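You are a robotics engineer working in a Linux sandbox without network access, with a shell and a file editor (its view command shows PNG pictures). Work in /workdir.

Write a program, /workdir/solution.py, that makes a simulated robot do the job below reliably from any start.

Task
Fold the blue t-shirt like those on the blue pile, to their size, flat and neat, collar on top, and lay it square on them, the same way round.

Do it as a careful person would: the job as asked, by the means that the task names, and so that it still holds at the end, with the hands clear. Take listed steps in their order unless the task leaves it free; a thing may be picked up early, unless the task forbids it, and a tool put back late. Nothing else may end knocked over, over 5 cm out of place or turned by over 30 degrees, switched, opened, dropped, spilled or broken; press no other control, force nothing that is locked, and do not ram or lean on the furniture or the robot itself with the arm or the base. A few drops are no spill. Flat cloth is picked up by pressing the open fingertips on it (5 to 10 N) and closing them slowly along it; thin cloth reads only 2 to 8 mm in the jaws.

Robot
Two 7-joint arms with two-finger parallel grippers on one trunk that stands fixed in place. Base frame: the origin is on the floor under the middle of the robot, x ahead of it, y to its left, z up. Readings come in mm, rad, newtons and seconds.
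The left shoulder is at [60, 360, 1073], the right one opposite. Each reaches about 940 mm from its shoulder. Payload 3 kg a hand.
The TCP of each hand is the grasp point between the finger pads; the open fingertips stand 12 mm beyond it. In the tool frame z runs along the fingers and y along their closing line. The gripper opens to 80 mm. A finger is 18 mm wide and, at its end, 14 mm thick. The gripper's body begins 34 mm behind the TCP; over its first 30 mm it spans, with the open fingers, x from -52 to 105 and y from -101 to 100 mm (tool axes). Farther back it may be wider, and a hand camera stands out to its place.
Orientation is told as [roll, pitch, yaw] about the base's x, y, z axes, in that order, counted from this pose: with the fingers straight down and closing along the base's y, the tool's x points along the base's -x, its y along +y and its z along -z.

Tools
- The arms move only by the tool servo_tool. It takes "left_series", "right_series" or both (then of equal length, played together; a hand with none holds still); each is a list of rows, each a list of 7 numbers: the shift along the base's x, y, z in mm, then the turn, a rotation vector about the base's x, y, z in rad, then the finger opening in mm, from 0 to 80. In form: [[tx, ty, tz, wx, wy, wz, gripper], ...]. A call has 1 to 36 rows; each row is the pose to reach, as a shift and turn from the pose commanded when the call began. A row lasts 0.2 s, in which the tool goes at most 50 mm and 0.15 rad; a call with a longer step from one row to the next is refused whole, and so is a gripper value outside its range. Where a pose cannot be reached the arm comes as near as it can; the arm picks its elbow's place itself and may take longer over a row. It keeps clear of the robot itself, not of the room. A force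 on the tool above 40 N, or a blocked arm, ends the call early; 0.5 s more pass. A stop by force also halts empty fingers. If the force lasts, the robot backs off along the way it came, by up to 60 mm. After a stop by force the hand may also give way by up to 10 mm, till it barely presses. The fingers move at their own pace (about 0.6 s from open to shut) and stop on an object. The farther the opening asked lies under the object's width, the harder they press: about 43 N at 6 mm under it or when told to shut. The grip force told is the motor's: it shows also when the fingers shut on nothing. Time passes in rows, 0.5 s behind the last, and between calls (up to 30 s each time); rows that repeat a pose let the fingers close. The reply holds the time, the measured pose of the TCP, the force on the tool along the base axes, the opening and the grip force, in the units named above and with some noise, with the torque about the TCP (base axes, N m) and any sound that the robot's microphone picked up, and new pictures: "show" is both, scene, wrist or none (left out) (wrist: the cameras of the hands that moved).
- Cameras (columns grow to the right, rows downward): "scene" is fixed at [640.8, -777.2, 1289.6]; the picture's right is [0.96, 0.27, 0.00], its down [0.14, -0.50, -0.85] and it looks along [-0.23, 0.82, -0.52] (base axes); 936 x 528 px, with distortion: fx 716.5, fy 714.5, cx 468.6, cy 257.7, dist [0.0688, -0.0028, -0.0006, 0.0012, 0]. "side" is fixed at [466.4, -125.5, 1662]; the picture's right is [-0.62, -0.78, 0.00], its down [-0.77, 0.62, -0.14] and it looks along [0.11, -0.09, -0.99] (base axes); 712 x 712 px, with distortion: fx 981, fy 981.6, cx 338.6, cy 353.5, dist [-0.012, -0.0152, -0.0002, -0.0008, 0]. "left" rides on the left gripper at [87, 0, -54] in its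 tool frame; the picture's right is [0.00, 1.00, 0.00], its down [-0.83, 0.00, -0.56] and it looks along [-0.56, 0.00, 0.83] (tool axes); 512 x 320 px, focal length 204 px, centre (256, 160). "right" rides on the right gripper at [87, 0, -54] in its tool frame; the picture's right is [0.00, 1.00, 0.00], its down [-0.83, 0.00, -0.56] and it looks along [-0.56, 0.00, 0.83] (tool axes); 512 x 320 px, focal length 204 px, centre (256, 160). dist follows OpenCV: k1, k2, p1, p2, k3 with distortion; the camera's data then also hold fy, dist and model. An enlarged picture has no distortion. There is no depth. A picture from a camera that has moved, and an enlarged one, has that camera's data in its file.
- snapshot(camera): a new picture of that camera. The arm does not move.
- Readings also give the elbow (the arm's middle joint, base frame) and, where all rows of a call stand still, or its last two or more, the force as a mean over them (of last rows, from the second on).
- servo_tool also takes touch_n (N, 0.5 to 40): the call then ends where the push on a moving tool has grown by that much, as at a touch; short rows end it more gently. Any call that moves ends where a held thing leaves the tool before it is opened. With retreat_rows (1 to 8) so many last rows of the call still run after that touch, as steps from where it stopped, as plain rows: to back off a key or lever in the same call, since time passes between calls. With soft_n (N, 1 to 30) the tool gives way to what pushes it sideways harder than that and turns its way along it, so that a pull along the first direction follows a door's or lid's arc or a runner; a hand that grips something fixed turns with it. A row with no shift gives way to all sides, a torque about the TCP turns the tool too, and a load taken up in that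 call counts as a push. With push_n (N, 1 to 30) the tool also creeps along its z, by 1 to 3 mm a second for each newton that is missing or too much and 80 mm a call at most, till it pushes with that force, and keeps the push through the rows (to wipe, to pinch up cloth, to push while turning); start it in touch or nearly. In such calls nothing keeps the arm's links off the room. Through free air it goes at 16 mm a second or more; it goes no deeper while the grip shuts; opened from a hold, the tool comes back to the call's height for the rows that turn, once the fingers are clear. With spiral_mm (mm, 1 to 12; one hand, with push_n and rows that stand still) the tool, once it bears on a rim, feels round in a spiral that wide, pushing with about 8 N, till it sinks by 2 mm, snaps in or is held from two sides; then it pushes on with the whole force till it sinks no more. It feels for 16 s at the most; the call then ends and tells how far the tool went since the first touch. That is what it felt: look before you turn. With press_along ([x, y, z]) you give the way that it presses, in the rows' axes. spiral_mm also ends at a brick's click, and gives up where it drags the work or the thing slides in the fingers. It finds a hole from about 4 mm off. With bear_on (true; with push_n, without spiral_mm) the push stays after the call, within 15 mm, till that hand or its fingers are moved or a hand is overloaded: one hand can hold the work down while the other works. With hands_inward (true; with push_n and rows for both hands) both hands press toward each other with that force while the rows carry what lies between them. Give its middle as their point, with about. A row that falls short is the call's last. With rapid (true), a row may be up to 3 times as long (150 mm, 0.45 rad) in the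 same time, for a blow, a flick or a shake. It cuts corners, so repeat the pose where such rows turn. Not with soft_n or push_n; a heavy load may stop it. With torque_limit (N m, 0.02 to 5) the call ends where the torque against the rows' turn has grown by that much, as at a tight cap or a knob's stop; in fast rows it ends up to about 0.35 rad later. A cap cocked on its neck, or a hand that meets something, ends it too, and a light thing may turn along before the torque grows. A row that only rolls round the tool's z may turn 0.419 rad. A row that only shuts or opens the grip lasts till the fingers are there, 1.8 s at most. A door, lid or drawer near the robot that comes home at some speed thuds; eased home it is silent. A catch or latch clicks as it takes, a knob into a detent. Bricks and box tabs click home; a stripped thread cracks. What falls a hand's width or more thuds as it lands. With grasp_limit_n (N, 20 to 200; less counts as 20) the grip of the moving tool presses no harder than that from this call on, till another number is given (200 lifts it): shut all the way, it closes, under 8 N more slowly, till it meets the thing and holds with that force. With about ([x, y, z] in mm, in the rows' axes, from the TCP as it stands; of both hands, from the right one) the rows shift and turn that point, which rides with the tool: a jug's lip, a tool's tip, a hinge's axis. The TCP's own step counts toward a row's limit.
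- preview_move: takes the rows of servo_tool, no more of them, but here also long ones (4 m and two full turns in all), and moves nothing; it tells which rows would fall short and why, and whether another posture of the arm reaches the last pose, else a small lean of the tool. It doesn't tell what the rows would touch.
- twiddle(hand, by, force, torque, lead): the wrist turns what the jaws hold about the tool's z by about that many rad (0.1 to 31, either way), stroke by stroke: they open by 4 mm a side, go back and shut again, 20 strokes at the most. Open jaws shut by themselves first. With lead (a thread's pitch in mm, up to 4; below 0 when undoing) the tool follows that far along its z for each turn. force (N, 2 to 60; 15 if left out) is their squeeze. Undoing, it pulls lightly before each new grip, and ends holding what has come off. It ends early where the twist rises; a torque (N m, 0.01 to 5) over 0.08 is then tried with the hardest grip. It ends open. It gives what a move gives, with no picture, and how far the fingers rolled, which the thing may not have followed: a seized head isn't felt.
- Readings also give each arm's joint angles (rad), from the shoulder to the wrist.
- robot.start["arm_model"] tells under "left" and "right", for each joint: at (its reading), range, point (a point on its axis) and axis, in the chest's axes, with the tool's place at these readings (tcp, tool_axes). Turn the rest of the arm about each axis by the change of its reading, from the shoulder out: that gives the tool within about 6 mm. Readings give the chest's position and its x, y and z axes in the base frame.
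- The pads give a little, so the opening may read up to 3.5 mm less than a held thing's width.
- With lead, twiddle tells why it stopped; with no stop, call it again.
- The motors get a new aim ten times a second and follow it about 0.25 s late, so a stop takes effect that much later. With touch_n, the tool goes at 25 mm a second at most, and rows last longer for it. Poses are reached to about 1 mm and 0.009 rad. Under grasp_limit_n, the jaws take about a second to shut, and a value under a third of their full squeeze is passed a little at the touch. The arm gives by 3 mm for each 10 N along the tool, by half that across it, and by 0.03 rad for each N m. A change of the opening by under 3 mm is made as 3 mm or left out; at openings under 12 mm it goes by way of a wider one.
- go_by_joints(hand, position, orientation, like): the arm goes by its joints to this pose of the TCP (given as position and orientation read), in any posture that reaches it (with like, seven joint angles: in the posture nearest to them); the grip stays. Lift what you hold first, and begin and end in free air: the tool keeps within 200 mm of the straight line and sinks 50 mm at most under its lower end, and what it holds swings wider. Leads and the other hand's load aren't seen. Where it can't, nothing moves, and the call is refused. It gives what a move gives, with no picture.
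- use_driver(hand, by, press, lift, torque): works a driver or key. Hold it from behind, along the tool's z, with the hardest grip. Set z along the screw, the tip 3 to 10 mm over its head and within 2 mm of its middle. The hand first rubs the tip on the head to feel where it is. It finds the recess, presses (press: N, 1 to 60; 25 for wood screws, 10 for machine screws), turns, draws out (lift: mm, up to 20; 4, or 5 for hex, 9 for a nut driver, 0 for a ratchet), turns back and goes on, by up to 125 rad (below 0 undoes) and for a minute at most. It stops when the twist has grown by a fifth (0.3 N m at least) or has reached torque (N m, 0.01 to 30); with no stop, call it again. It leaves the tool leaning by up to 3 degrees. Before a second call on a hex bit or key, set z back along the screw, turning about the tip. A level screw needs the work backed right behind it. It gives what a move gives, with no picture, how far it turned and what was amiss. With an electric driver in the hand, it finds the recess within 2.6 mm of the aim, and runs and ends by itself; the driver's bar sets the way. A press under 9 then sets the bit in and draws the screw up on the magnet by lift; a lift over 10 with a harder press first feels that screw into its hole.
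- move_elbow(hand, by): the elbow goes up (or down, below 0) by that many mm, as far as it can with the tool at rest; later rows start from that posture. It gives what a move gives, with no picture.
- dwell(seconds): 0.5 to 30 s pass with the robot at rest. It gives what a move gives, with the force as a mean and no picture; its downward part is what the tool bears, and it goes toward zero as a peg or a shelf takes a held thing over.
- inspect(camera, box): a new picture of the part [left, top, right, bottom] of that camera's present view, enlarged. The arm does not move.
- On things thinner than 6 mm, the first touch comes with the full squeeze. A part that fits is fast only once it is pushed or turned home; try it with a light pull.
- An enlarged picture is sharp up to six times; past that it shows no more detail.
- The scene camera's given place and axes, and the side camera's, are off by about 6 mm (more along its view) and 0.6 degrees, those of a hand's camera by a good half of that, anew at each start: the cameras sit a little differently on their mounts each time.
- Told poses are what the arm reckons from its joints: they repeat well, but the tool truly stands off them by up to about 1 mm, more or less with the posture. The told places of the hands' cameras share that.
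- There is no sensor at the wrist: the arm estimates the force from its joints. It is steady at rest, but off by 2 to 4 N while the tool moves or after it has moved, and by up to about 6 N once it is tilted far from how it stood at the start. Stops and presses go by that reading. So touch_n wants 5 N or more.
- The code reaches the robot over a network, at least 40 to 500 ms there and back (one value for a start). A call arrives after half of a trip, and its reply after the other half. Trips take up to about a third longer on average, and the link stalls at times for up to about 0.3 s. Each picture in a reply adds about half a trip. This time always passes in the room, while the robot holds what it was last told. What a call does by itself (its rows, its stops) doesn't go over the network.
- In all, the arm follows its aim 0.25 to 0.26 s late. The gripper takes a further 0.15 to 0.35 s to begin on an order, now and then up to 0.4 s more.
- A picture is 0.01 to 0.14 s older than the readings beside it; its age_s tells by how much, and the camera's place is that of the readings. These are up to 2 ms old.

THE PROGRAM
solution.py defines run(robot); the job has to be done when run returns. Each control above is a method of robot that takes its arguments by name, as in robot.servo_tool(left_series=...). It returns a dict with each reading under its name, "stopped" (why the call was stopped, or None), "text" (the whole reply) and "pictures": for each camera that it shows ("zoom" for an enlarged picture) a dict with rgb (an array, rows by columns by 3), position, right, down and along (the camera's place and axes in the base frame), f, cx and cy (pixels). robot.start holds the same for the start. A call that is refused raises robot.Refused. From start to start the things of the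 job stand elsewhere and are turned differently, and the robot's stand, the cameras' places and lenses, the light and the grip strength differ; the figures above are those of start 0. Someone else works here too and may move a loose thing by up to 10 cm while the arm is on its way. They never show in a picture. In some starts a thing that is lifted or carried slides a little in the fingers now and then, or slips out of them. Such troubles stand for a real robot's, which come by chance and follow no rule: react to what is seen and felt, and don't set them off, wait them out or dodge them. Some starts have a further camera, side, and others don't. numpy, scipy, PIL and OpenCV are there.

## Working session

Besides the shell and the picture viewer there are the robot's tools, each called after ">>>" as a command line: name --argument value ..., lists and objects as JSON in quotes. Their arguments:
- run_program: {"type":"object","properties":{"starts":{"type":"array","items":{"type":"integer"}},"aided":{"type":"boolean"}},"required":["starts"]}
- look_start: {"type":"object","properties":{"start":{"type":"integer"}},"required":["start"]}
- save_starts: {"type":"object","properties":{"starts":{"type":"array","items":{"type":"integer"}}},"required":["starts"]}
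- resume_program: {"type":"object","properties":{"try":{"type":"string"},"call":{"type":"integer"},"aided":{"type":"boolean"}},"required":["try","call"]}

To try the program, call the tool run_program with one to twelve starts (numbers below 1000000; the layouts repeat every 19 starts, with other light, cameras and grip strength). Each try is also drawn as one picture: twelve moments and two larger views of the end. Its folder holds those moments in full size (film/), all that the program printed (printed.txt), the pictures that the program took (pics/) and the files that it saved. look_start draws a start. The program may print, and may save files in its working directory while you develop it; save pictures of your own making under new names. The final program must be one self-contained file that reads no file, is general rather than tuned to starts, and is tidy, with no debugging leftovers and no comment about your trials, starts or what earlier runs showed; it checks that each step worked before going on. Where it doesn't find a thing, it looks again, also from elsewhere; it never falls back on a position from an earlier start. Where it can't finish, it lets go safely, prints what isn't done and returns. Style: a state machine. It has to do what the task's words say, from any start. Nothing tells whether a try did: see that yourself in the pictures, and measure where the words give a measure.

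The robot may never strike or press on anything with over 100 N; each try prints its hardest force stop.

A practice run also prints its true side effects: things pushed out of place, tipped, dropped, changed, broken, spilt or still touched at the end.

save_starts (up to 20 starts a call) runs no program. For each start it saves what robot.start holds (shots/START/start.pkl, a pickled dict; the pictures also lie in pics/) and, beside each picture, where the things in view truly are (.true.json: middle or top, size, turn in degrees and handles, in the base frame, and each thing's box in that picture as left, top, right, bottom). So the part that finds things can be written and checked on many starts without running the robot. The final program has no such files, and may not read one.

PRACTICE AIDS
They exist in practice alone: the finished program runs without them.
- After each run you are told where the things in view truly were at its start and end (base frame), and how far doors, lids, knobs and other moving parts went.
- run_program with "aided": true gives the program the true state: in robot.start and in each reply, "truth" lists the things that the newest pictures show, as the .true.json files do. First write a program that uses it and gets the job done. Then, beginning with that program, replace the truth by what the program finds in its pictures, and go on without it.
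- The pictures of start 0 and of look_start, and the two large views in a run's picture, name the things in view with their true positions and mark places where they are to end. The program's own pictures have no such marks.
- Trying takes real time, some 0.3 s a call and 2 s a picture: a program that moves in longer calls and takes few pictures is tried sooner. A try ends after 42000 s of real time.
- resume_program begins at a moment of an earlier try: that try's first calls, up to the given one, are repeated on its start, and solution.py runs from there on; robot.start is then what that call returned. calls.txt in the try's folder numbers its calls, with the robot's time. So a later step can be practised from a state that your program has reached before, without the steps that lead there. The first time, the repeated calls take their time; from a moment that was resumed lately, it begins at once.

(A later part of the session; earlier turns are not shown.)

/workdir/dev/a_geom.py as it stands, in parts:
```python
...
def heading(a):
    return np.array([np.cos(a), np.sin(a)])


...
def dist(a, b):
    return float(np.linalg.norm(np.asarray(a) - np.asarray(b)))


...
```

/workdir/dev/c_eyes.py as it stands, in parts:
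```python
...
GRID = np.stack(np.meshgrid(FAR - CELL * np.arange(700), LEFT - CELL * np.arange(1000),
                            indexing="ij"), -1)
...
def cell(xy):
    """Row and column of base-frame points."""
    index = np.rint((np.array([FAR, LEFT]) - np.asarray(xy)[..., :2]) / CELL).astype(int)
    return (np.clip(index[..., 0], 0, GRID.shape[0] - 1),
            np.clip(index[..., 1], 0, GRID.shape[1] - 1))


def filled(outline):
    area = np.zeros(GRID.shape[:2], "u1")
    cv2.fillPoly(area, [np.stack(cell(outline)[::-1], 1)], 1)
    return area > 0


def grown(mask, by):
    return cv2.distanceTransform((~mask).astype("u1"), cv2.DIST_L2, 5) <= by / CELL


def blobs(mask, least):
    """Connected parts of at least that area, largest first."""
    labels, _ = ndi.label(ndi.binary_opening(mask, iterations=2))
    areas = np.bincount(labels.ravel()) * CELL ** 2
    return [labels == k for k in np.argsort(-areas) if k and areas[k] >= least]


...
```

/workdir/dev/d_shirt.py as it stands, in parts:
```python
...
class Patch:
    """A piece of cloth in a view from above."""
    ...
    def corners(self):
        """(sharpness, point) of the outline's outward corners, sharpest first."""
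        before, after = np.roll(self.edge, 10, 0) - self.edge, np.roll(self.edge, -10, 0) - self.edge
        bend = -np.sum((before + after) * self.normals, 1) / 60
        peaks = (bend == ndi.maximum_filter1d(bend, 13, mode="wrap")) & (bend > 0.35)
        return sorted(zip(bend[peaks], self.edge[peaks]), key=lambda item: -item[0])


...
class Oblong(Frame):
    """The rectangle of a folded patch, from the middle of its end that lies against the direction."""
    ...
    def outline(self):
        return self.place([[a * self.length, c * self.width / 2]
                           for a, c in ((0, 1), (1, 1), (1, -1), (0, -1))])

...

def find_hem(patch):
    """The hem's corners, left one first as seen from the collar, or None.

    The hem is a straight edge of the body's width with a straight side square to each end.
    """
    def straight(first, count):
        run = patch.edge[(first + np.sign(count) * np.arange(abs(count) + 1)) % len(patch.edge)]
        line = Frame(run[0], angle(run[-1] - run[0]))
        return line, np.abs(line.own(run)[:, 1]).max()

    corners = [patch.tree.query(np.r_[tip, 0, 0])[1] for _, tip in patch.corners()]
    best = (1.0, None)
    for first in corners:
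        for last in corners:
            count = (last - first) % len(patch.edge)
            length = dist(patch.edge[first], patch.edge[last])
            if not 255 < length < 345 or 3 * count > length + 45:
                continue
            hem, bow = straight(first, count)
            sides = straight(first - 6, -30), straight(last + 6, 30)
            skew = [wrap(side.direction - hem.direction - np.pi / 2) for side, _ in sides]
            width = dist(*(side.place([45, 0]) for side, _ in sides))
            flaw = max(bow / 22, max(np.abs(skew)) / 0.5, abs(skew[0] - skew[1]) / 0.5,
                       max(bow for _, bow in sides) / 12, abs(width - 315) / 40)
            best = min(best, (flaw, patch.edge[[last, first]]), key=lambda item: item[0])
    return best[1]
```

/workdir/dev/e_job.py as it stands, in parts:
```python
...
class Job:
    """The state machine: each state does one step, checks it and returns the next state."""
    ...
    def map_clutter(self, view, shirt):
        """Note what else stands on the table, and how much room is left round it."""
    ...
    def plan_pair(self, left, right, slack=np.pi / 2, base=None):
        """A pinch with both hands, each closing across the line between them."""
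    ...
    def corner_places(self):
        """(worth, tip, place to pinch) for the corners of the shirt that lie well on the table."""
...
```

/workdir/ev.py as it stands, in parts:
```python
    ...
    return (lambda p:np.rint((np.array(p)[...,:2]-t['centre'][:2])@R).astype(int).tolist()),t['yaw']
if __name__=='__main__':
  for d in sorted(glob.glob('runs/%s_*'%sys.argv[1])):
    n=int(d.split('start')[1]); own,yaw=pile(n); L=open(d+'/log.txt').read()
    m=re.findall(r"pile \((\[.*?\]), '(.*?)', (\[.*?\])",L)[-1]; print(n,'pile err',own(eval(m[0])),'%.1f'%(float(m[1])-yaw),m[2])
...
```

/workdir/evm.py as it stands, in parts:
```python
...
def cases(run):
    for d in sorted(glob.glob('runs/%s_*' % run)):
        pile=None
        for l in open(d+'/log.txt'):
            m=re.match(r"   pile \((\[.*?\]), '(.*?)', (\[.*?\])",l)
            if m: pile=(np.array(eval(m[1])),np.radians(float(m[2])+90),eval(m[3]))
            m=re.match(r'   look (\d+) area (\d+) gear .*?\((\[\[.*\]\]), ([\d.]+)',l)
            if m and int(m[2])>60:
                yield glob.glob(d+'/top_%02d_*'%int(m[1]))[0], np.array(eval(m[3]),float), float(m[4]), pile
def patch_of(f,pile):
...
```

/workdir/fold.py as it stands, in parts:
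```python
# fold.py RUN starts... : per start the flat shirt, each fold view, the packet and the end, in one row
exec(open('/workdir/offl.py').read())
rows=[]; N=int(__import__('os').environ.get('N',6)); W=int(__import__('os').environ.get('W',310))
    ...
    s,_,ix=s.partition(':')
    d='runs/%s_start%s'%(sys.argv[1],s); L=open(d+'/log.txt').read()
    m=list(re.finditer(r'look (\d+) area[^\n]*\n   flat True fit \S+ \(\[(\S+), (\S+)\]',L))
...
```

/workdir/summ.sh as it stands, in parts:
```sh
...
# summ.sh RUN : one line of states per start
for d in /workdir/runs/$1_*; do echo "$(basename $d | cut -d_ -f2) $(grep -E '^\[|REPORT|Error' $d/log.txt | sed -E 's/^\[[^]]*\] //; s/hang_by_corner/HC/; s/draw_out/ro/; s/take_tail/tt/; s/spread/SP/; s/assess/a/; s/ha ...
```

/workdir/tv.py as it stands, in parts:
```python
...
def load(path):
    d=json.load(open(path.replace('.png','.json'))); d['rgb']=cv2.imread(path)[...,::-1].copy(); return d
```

View /workdir/v/a.jpg

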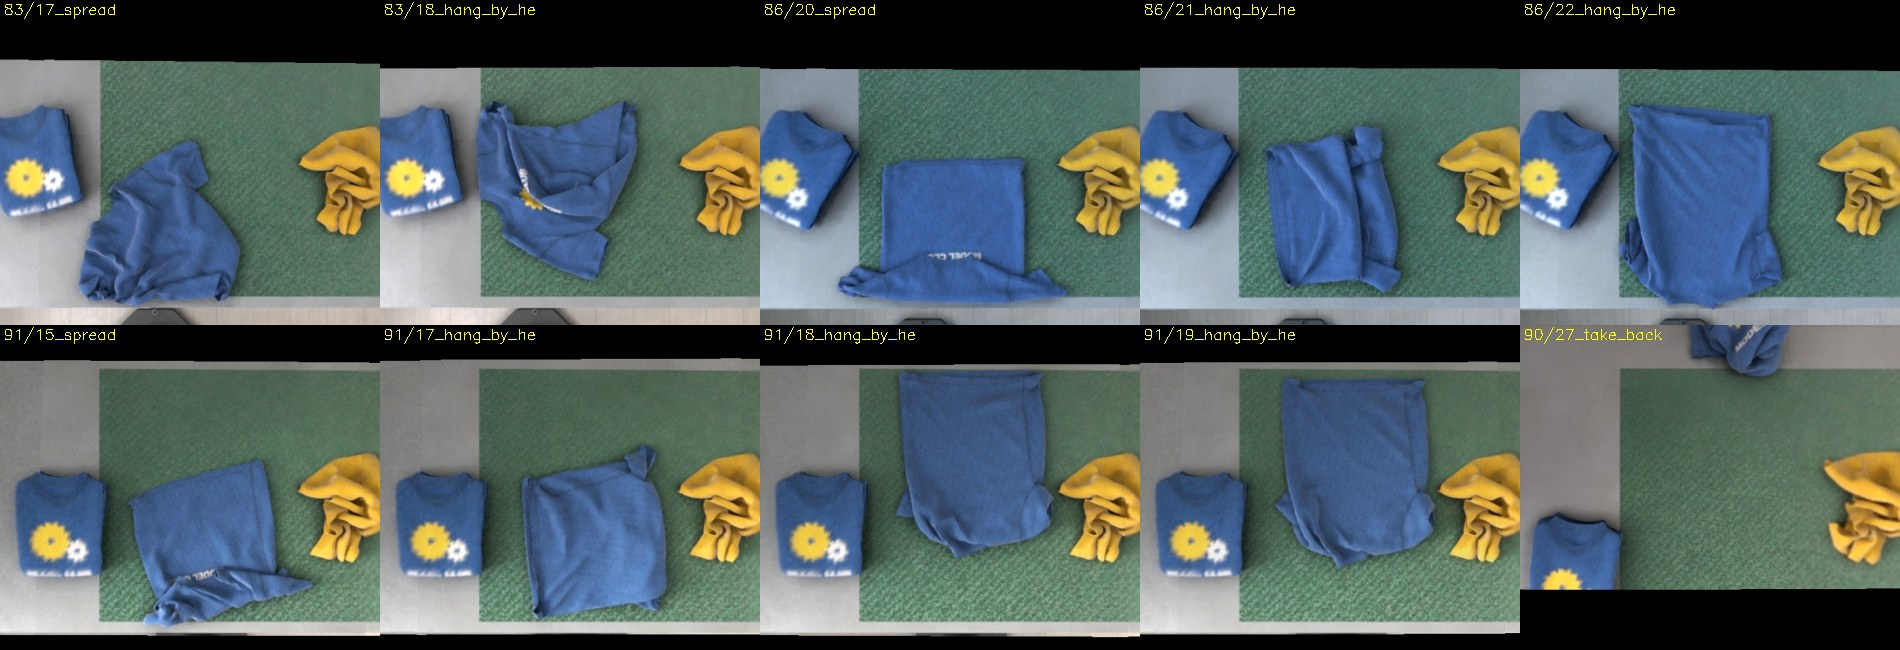

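```bash
cd /workdir; cat offl.py; cat > sp.py <<'E'
# sp.py RUNS... : which true corners each spread held, and what followed
import glob,re,sys,numpy as np,collections
def spreads(runs):
  out=[]
  for d in sorted(sum((glob.glob('runs/%s_*'%r) for r in runs),[])):
    L=open(d+'/log.txt').read().replace('np.float64','').split('\n'); st=[]; look=None; cur=None
    for i,l in enumerate(L):
        if l.startswith('['): st.append(l.split()[-1])
        m=re.match(r'   look (\d+) area (\d+) gear .*? \((\[\[.*\]\]), ([\d.]+)',l)
        if m:
            look=(int(m[1]),np.array(eval(m[3])),float(m[4]))
            if cur and 'go' in cur and 'after' not in cur:
                cur['after']=look; cur['next']=next((x.split()[-1] for x in L[i:] if x.startswith('[')),'')
                def nm(p):
                    dd=np.linalg.norm(look[1][:,:2]-p[:2],axis=1); return 'HHSSN'[dd.argmin()]+str(dd.argmin()+1) if dd.min()<75 else 'x'
                cur['held']=[nm(cur['go'][h][0]) for h in 'lr']; cur['span']=int(np.linalg.norm(np.subtract(cur['go']['l'][0],cur['go']['r'][0]))); out.append(cur)
        if l.startswith('   pinch') and st[-1]=='spread': cur=dict(d=d,before=look,pinch=eval(l[9:]),prev=st[-2])
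        elif l.startswith('   pinch'): cur=None
        if l.startswith('   let go') and cur and 'go' not in cur and st[-1]=='assess' and st[-2]=='spread': cur['go']=eval(l[10:])
  return out
def kind(h):
    a=''.join(sorted(h)); return {'S3S4':'SS','H1H2':'HH','H1S3':'diag','H2S4':'diag','H1S4':'side','H2S3':'side'}.get(a,re.sub(r'\d','',a))
if __name__=='__main__':
  S=spreads(sys.argv[1:]); C=collections.defaultdict(list)
  for s in S: C[kind(s['held'])].append(s)
  for k,v in C.items(): print(k,len(v),'hem',sum(s['next']=='hang_by_hem' for s in v),'from rope',sum(s['prev']=='take_tail' for s in v),'span',np.percentile([s['span'] for s in v],[10,50,90]),'open',np.round(np.percentile([s['after'][2] for s in v],[10,50,90]),2))
  last=None
  for s in S:
    if s['d']!=last: print('\n'+s['d'][-2:],end=' '); last=s['d']
    print(('| ' if s['prev']=='take_tail' else '')+'%s:%d'%(kind(s['held']),s['after'][0])+('*' if s['next']=='hang_by_hem' else ''),end=' ')
E
python3 sp.py 021 027
```

```text
# offline helpers: load the program's parts and rebuild Views from saved top views
import sys, glob, re, cv2, numpy as np
src = ''.join(open('/workdir/dev/%s.py' % n).read() for n in ('a_geom', 'b_arms', 'c_eyes', 'd_shirt', 'e_job', 'f_fold'))
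exec(src)
def load(f, z=743):
    rgb = cv2.imread(f)[..., ::-1].copy(); rgb[rgb.max(2) < 8] = 0
    pic = dict(rgb=rgb, position=[FAR - 350*CELL, LEFT - 500*CELL, z + 1000.], right=[0, -1, 0], down=[-1, 0, 0], along=[0, 0, -1], f=1000/CELL, cx=500.5, cy=350.5)
    return View([pic], z)
diag 45 hem 0 from rope 24 span [408.4 450.  450. ] open [0.43 0.58 0.68]
NS 3 hem 1 from rope 0 span [301.8 305.  309.8] open [0.68 0.69 0.71]
Sx 7 hem 2 from rope 2 span [350.4 436.  449.4] open [0.39 0.59 0.67]
HN 25 hem 0 from rope 8 span [386.4 420.  450. ] open [0.38 0.5  0.67]
SS 38 hem 31 from rope 9 span [411.4 450.  450. ] open [0.65 0.7  0.73]
side 10 hem 0 from rope 0 span [335.7 348.  381.2] open [0.64 0.76 0.83]
Nx 2 hem 0 from rope 1 span [366.3 403.5 440.7] open [0.49 0.52 0.54]
Hx 3 hem 0 from rope 1 span [382. 450. 450.] open [0.44 0.51 0.57]

57 | diag:6 | diag:9 NS:10 Sx:11 | HN:13 
58 | diag:6 SS:7* 
59 | HN:6 NS:7* 
61 | SS:6* HN:15 diag:16 
65 | diag:6 side:7 diag:8 | SS:13* 
66 | SS:6* | diag:15 
68 | diag:6 SS:7* 
69 | diag:6 SS:7* 
72 | SS:6 diag:7 SS:8* 
73 | HN:6 HN:7 diag:8 | HN:11 HN:12 HN:13 
74 | diag:9 SS:10* 
76 | SS:6* | diag:21 side:22 Nx:23 diag:24 SS:25* 
78 | Sx:6 SS:7* diag:14 SS:15* | diag:29 SS:30* 
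79 | diag:7 SS:8* 
82 | diag:6 Sx:7* | diag:18 side:19 diag:20 SS:21* HN:27 diag:28 SS:29* 
83 | diag:6 | HN:10 HN:11 HN:12 HN:13 | Sx:16 Sx:17* HN:19 side:20 SS:21* 
86 | Nx:6 HN:7 | Hx:10 Hx:11 diag:12 | diag:15 | diag:18 side:19 SS:20* HN:23 diag:24 
88 | SS:6* diag:15 SS:16* | SS:29 side:30 SS:31* 
90 | HN:6 side:7 SS:8* | diag:17 SS:18* | SS:98 
91 | HN:6 HN:7 | diag:10 Sx:11 | diag:14 SS:15* diag:21 SS:22 diag:23 SS:24 | HN:27 HN:28 
92 | diag:7 HN:8 diag:9 side:10 NS:11 | SS:13* HN:19 Sx:20 
93 | diag:6 SS:7* | diag:17 SS:18* diag:20 SS:21* diag:23 SS:24* Hx:33 
94 | diag:6 SS:7* HN:14 diag:15 SS:16 diag:17 side:18 SS:19* HN:26 diag:27 SS:28 diag:29 side:30 diag:31 | diag:33 
```

```bash
cd /workdir; cat > spv.py <<'E'
import sys; exec(open('/workdir/offl.py').read()); import sp
S=sp.spreads(__import__('os').environ.get('RUNS','021 027').split())
for a,b in zip(S,S[1:]+[None]): a['then']=b if b and b['d']==a['d'] and b['before'][0]==a['after'][0] else None
def tile(s,W=270,marks=()):
    f=glob.glob(s['d']+'/top_%02d_*'%s['after'][0])[0]; im=cv2.imread(f); im=cv2.convertScaleAbs(im,alpha=min(2,105/np.median(im[im>8]))); T=s['after'][1]
    for p,n in zip(T,['H1','H2','S3','S4','N']): r,c=cell(p); cv2.putText(im,n,(int(c)-8,int(r)+5),0,.55,(255,255,255),2)
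    if s['then']:
        for h in s['then']['pinch'].values(): r,c=cell(h[0]); cv2.circle(im,(int(c),int(r)),7,(0,0,255),-1)
    for p in marks: r,c=cell(p); cv2.circle(im,(int(c),int(r)),11,(0,255,0),2)
    i,j=cell((T[:,:2].max(0)+T[:,:2].min(0))/2); R=195; im=cv2.copyMakeBorder(im,R,R,R,R,0)[i+30:i+2*R-30,j:j+2*R]
    im=cv2.resize(im,(W,W*330//390),interpolation=cv2.INTER_AREA); cv2.putText(im,'%s/%d %s'%(s['d'][-2:],s['after'][0],sp.kind(s['held'])),(3,14),0,.5,(0,255,255),1); return im
def sheet(t,n=7):
    t=t+[t[0]*0]*(-len(t)%n); cv2.imwrite('v/a.jpg',np.vstack([np.hstack(t[k:k+n]) for k in range(0,len(t),n)]),[1,88])
K=lambda s:s and sp.kind(s['held'])
if __name__=='__main__':
    A=[s for s in S if K(s)=='SS' and s['next']!='hang_by_hem'][:7]; B=[s for s in S if K(s)=='diag' and K(s['then'])!='SS' and s['next']][:14]; C=[s for s in S if K(s)=='HN' and s['next']][:14]
    sheet([tile(s) for s in A+B+C])
E
python3 spv.py
```

```text
(no output)
```

View /workdir/v/a.jpg

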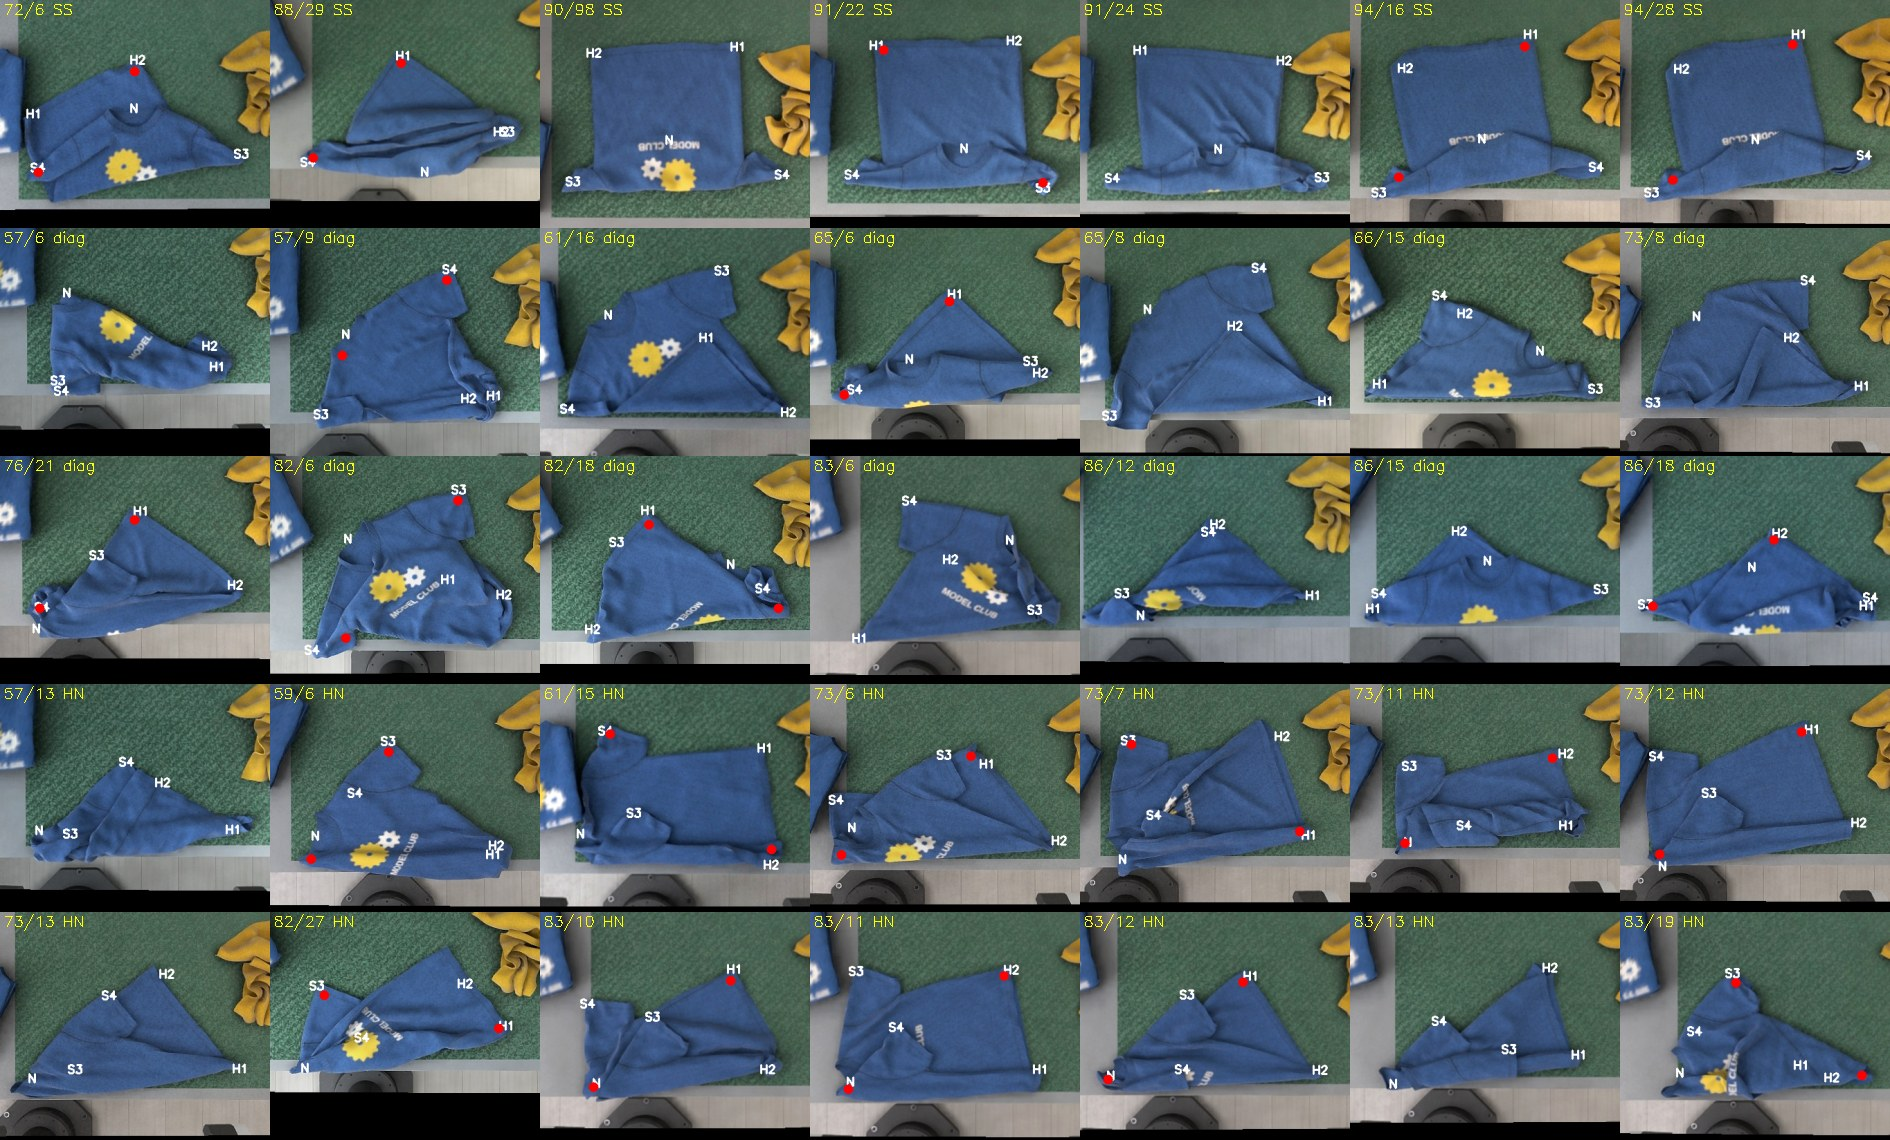

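```bash
cd /workdir; cat > cp.py <<'E'
exec(open('spv.py').read().split("if __name__")[0]); import pickle,os
def job_for(d,k):
    L=open(d+'/log.txt').read(); m=re.findall(r"pile \((\[.*?\]), '(.*?)', (\[.*?\]).*top (\d+) table (\d+) edge (\d+)",L)[1]
    j=Job.__new__(Job); j.holding=set(); j.misses=0; j.table=float(m[4]); j.edge=float(m[5]); j.pile_top=float(m[3])
    p=Oblong.__new__(Oblong); p.direction=np.radians(float(m[1])+90); p.width,p.length=eval(m[2]); p.origin=np.array(eval(m[0]))-p.length/2*heading(p.direction); j.pile=p
    v=load(glob.glob(d+'/top_%02d_*'%k)[0]); j.worktop=(GRID[...,0]>j.edge-130)&(GRID[...,0]<j.edge+650); j.clutter=np.zeros_like(j.worktop)
    j.shirt=Patch(v,blobs(v.blue&~grown(filled(p.outline()),30)&j.worktop,4000)[0]); j.map_clutter(v,j.shirt.mask); return j
if __name__=='__main__':
  D=[]
  for s in S:
    j=job_for(s['d'],s['after'][0]); T=s['after'][1][:,:2]; cs=j.corner_places(); allc=np.array([t for _,t in j.shirt.corners()])
    def nm(p):
        dd=np.linalg.norm(T-p,axis=1); return 'HHSSN'[dd.argmin()]+str(dd.argmin()+1) if dd.min()<75 else 'x'
    ok={(a,b):bool(j.plan_pair(cs[a][2],cs[b][2])) for a in range(len(cs)) for b in range(len(cs)) if dist(cs[a][1],cs[b][1])>230 and max(cs[a][1][0],cs[b][1][0])>j.shirt.centre[0]+40}
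    D.append(dict(id=s['d'][-2:]+'/%d'%s['after'][0],kind=K(s),next=s['next'],cs=cs,names=[nm(c[1]) for c in cs],allc=allc,ok=ok,area=j.shirt.area,edge=j.shirt.edge,normals=j.shirt.normals,T=T,centre=j.shirt.centre))
  pickle.dump(D,open('/tmp/cp.pkl','wb'))
E
time python3 cp.py
```

```text
real	2m22.355s
user	2m17.725s
sys	0m3.779s
```

```bash
cd /workdir; cat > cp2.py <<'E'
import pickle,numpy as np,collections,sp
D=[d for d in pickle.load(open('/tmp/cp.pkl','rb')) if d['next']!='hang_by_hem' and d['kind']!='SS']
dist=lambda a,b:np.linalg.norm(a-b)
def straightness(d,tip,n=40):
    e=d['edge']; i=np.argmin(np.linalg.norm(e-tip,axis=1)); out=[]
    for s in (1,-1):
        run=e[(i+s*np.arange(3,n))%len(e)]; u=(run[-1]-run[0])/dist(run[-1],run[0]); out.append(np.abs((run-run[0])@[-u[1],u[0]]).max())
    return max(out)
F=collections.defaultdict(list)
for d in D:
    for c,n in zip(d['cs'],d['names']):
        if c[1][0]>d['centre'][0]+40: F[n[0]].append(straightness(d,c[1],45))
for k,v in F.items(): print(k,len(v),np.percentile(v,[10,25,50,75,90]).round())
def ev(w,xs=120,ds=150,least=260,area=60000,sh=1,show=False):
    C=collections.Counter()
    for d in D:
        cs=d['cs']; best=None
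        for (a,b),ok in d['ok'].items():
            if not ok or dist(cs[a][1],cs[b][1])<least or d['area']<area: continue
            far=max((a,b),key=lambda k:cs[k][1][0])
            sc=sh*(cs[a][0]+cs[b][0])+cs[far][1][0]/xs+dist(cs[a][1],cs[b][1])/ds-w*(straightness(d,cs[far][1],45)<14)
            if not best or sc>best[0]: best=(sc,sp.kind([d['names'][a],d['names'][b]]))
        C[(d['kind'] if d['kind'] in('diag','HN','side') else 'o',best[1] if best else 'rope')]+=1
    print(w,xs,ds,least,area,sh,' | '.join(k+': '+' '.join('%s %d'%(b,n) for (a,b),n in C.most_common() if a==k) for k in('diag','HN','side','o')))
ev(0);ev(1);ev(2);ev(2,ds=100);ev(2,xs=200);ev(2,area=45000);ev(2,sh=2);ev(2,xs=80)
E
python3 cp2.py
```

```text
N 58 [ 8.  8. 10. 12. 16.]
H 52 [ 3.  4.  8. 18. 25.]
x 54 [24. 26. 28. 29. 32.]
S 88 [13. 20. 23. 26. 28.]
0 120 150 260 60000 1 diag: SS 27 side 9 rope 4 Sx 3 HN 1 Hx 1 | HN: HN 11 diag 6 rope 4 Sx 2 NS 1 Hx 1 | side: SS 5 diag 3 HN 1 NS 1 | o: Hx 3 SS 2 HN 2 rope 2 diag 1 xx 1 Nx 1
1 120 150 260 60000 1 diag: SS 26 side 9 rope 4 HN 2 Sx 2 NS 1 Hx 1 | HN: diag 8 HN 8 rope 4 Hx 2 NS 1 side 1 Sx 1 | side: SS 5 diag 3 HN 1 NS 1 | o: Hx 3 side 2 rope 2 diag 1 SS 1 xx 1 Sx 1 Nx 1
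2 120 150 260 60000 1 diag: SS 25 side 10 rope 4 HN 2 Sx 2 NS 1 Hx 1 | HN: diag 9 HN 6 rope 4 Hx 2 side 2 NS 1 Sx 1 | side: SS 5 diag 3 HN 1 NS 1 | o: Hx 3 side 2 rope 2 diag 1 SS 1 xx 1 Sx 1 Nx 1
2 120 100 260 60000 1 diag: SS 26 side 9 rope 4 HN 2 Sx 2 NS 1 Hx 1 | HN: diag 10 HN 6 rope 4 side 3 Hx 1 Sx 1 | side: SS 5 diag 3 HN 1 NS 1 | o: Hx 3 diag 2 rope 2 side 1 SS 1 xx 1 Sx 1 Nx 1
2 200 150 260 60000 1 diag: SS 24 side 10 rope 4 HN 3 Sx 2 NS 1 Hx 1 | HN: diag 9 HN 6 rope 4 Hx 2 side 2 NS 1 Sx 1 | side: SS 5 diag 3 HN 1 NS 1 | o: Hx 3 side 2 rope 2 diag 1 SS 1 xx 1 Sx 1 Nx 1
2 120 150 260 45000 1 diag: SS 25 side 11 HN 2 Sx 2 Hx 2 diag 1 rope 1 NS 1 | HN: diag 10 HN 8 side 3 Hx 2 NS 1 Sx 1 | side: SS 5 diag 3 HN 1 NS 1 | o: Hx 4 side 2 diag 1 SS 1 xx 1 Sx 1 rope 1 Nx 1
2 120 150 260 60000 2 diag: SS 23 side 11 rope 4 HN 2 Sx 2 HH 1 NS 1 Hx 1 | HN: diag 7 HN 6 rope 4 Hx 4 side 2 NS 1 Sx 1 | side: SS 5 diag 3 HN 1 NS 1 | o: Hx 3 side 2 rope 2 diag 1 SS 1 xx 1 Sx 1 Nx 1
2 80 150 260 60000 1 diag: SS 25 side 10 rope 4 HN 2 Sx 2 NS 1 Hx 1 | HN: diag 9 HN 5 rope 4 side 3 Hx 2 NS 1 Sx 1 | side: SS 5 diag 3 HN 1 NS 1 | o: Hx 3 side 2 rope 2 diag 1 SS 1 xx 1 Sx 1 Nx 1
```

```bash
cd /workdir; cat > fh.py <<'E'
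exec(open('cp.py').read().split("if __name__=='__main__':\n  D")[0])
src=open('dev/d_shirt.py').read(); f=src[src.index('def find_hem'):]
f=f.replace("            best = min(","            flaw<2.2 and print('   len %.0f bow %.0f skew %.2f %.2f sidebow %.0f %.0f width %.0f flaw %.2f'%(length,bow,*skew,sides[0][1],sides[1][1],width,flaw))\n            best = min(").replace("255 < length","200 < length")
exec(f)
t=[]
for a in sys.argv[1:]:
    r,s,k=a.split('/'); d='runs/%s_start%s'%(r,s); j=job_for(d,int(k)); print(a,[(round(b,2),*p.round().astype(int).tolist()) for b,p in j.shirt.corners()][:0]); find_hem(j.shirt)
    im=cv2.imread(glob.glob(d+'/top_%02d_*'%int(k))[0]); im=cv2.convertScaleAbs(im,alpha=1.5)
    for b,p in j.shirt.corners(): r_,c=cell(p); cv2.circle(im,(int(c),int(r_)),4,(0,0,255),-1)
    i,c=cell(j.shirt.centre); t.append(cv2.resize(cv2.copyMakeBorder(im,190,190,190,190,0)[i:i+380,c:c+380],(310,310),interpolation=cv2.INTER_AREA))
sheet(t,6)
E
for s in 76 93; do grep -A5 lay_sideways runs/027_start$s/log.txt | grep -E "look|^\[" | cut -c1-40 | tr '\n' ' '; echo; done
```

```text
[8897/951 #288] lay_sideways [9080/968 #291] assess    look 27 area 69 gear None ([[512, -13 
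[5378/613 #203] lay_sideways [5596/629 #206] assess    look 19 area 75 gear None ([[484, -70 [5644/638 #211] spread [6969/762 #246] lay_sideways [7209/778 #249] assess    look 22 area 71 gear None ([[483, -70 [7257/787 #254] spread [8495/914 #288] lay_sideways [8663/930 #291] assess    look 25 area 88 gear None ([[491, -72 [8693/939 #296] hang_by_hem 
```

```bash
cd /workdir; python3 fh.py 027/86/22 027/94/16 027/94/28 027/76/27 027/93/19 027/93/22 027/93/25 027/83/17 027/93/18 027/93/21 027/76/26 027/91/15
```

```text
027/86/22 []
   len 308 bow 6 skew 0.07 0.31 sidebow 2 6 width 300 flaw 0.63
   len 254 bow 28 skew 0.64 0.04 sidebow 7 2 width 289 flaw 1.28
027/94/16 []
   len 312 bow 31 skew -0.05 -0.08 sidebow 1 2 width 317 flaw 1.41
027/94/28 []
027/76/27 []
   len 272 bow 34 skew 0.07 -0.13 sidebow 2 7 width 281 flaw 1.56
   len 225 bow 25 skew 0.23 -0.27 sidebow 2 22 width 269 flaw 1.87
   len 271 bow 7 skew -0.15 -0.10 sidebow 9 2 width 274 flaw 1.03
027/93/19 []
   len 309 bow 9 skew -0.12 -0.04 sidebow 14 1 width 303 flaw 1.17
   len 210 bow 30 skew 0.28 -0.04 sidebow 1 11 width 245 flaw 1.75
   len 235 bow 27 skew 0.15 -0.13 sidebow 1 4 width 245 flaw 1.74
   len 316 bow 28 skew -0.48 -0.16 sidebow 18 15 width 326 flaw 1.51
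027/93/22 []
   len 299 bow 10 skew -0.16 -0.07 sidebow 20 2 width 290 flaw 1.66
027/93/25 []
   len 251 bow 20 skew 0.19 -0.11 sidebow 12 4 width 259 flaw 1.40
   len 313 bow 9 skew 0.12 -0.01 sidebow 3 1 width 317 flaw 0.40
027/83/17 []
   len 224 bow 17 skew 0.90 0.07 sidebow 1 8 width 283 flaw 1.79
   len 292 bow 12 skew -0.00 -0.26 sidebow 12 3 width 331 flaw 0.99
   len 317 bow 27 skew -0.09 -0.18 sidebow 3 3 width 334 flaw 1.24
027/93/18 []
   len 305 bow 4 skew -0.02 -0.09 sidebow 1 7 width 309 flaw 0.57
027/93/21 []
   len 338 bow 48 skew -0.44 -0.20 sidebow 15 1 width 345 flaw 2.19
   len 289 bow 9 skew 0.11 0.00 sidebow 3 7 width 313 flaw 0.57
027/76/26 []
   len 298 bow 7 skew -0.03 -0.19 sidebow 2 4 width 312 flaw 0.39
027/91/15 []
   len 300 bow 15 skew -0.12 -0.18 sidebow 3 3 width 305 flaw 0.66
   len 268 bow 35 skew 0.30 0.01 sidebow 4 10 width 294 flaw 1.61
```

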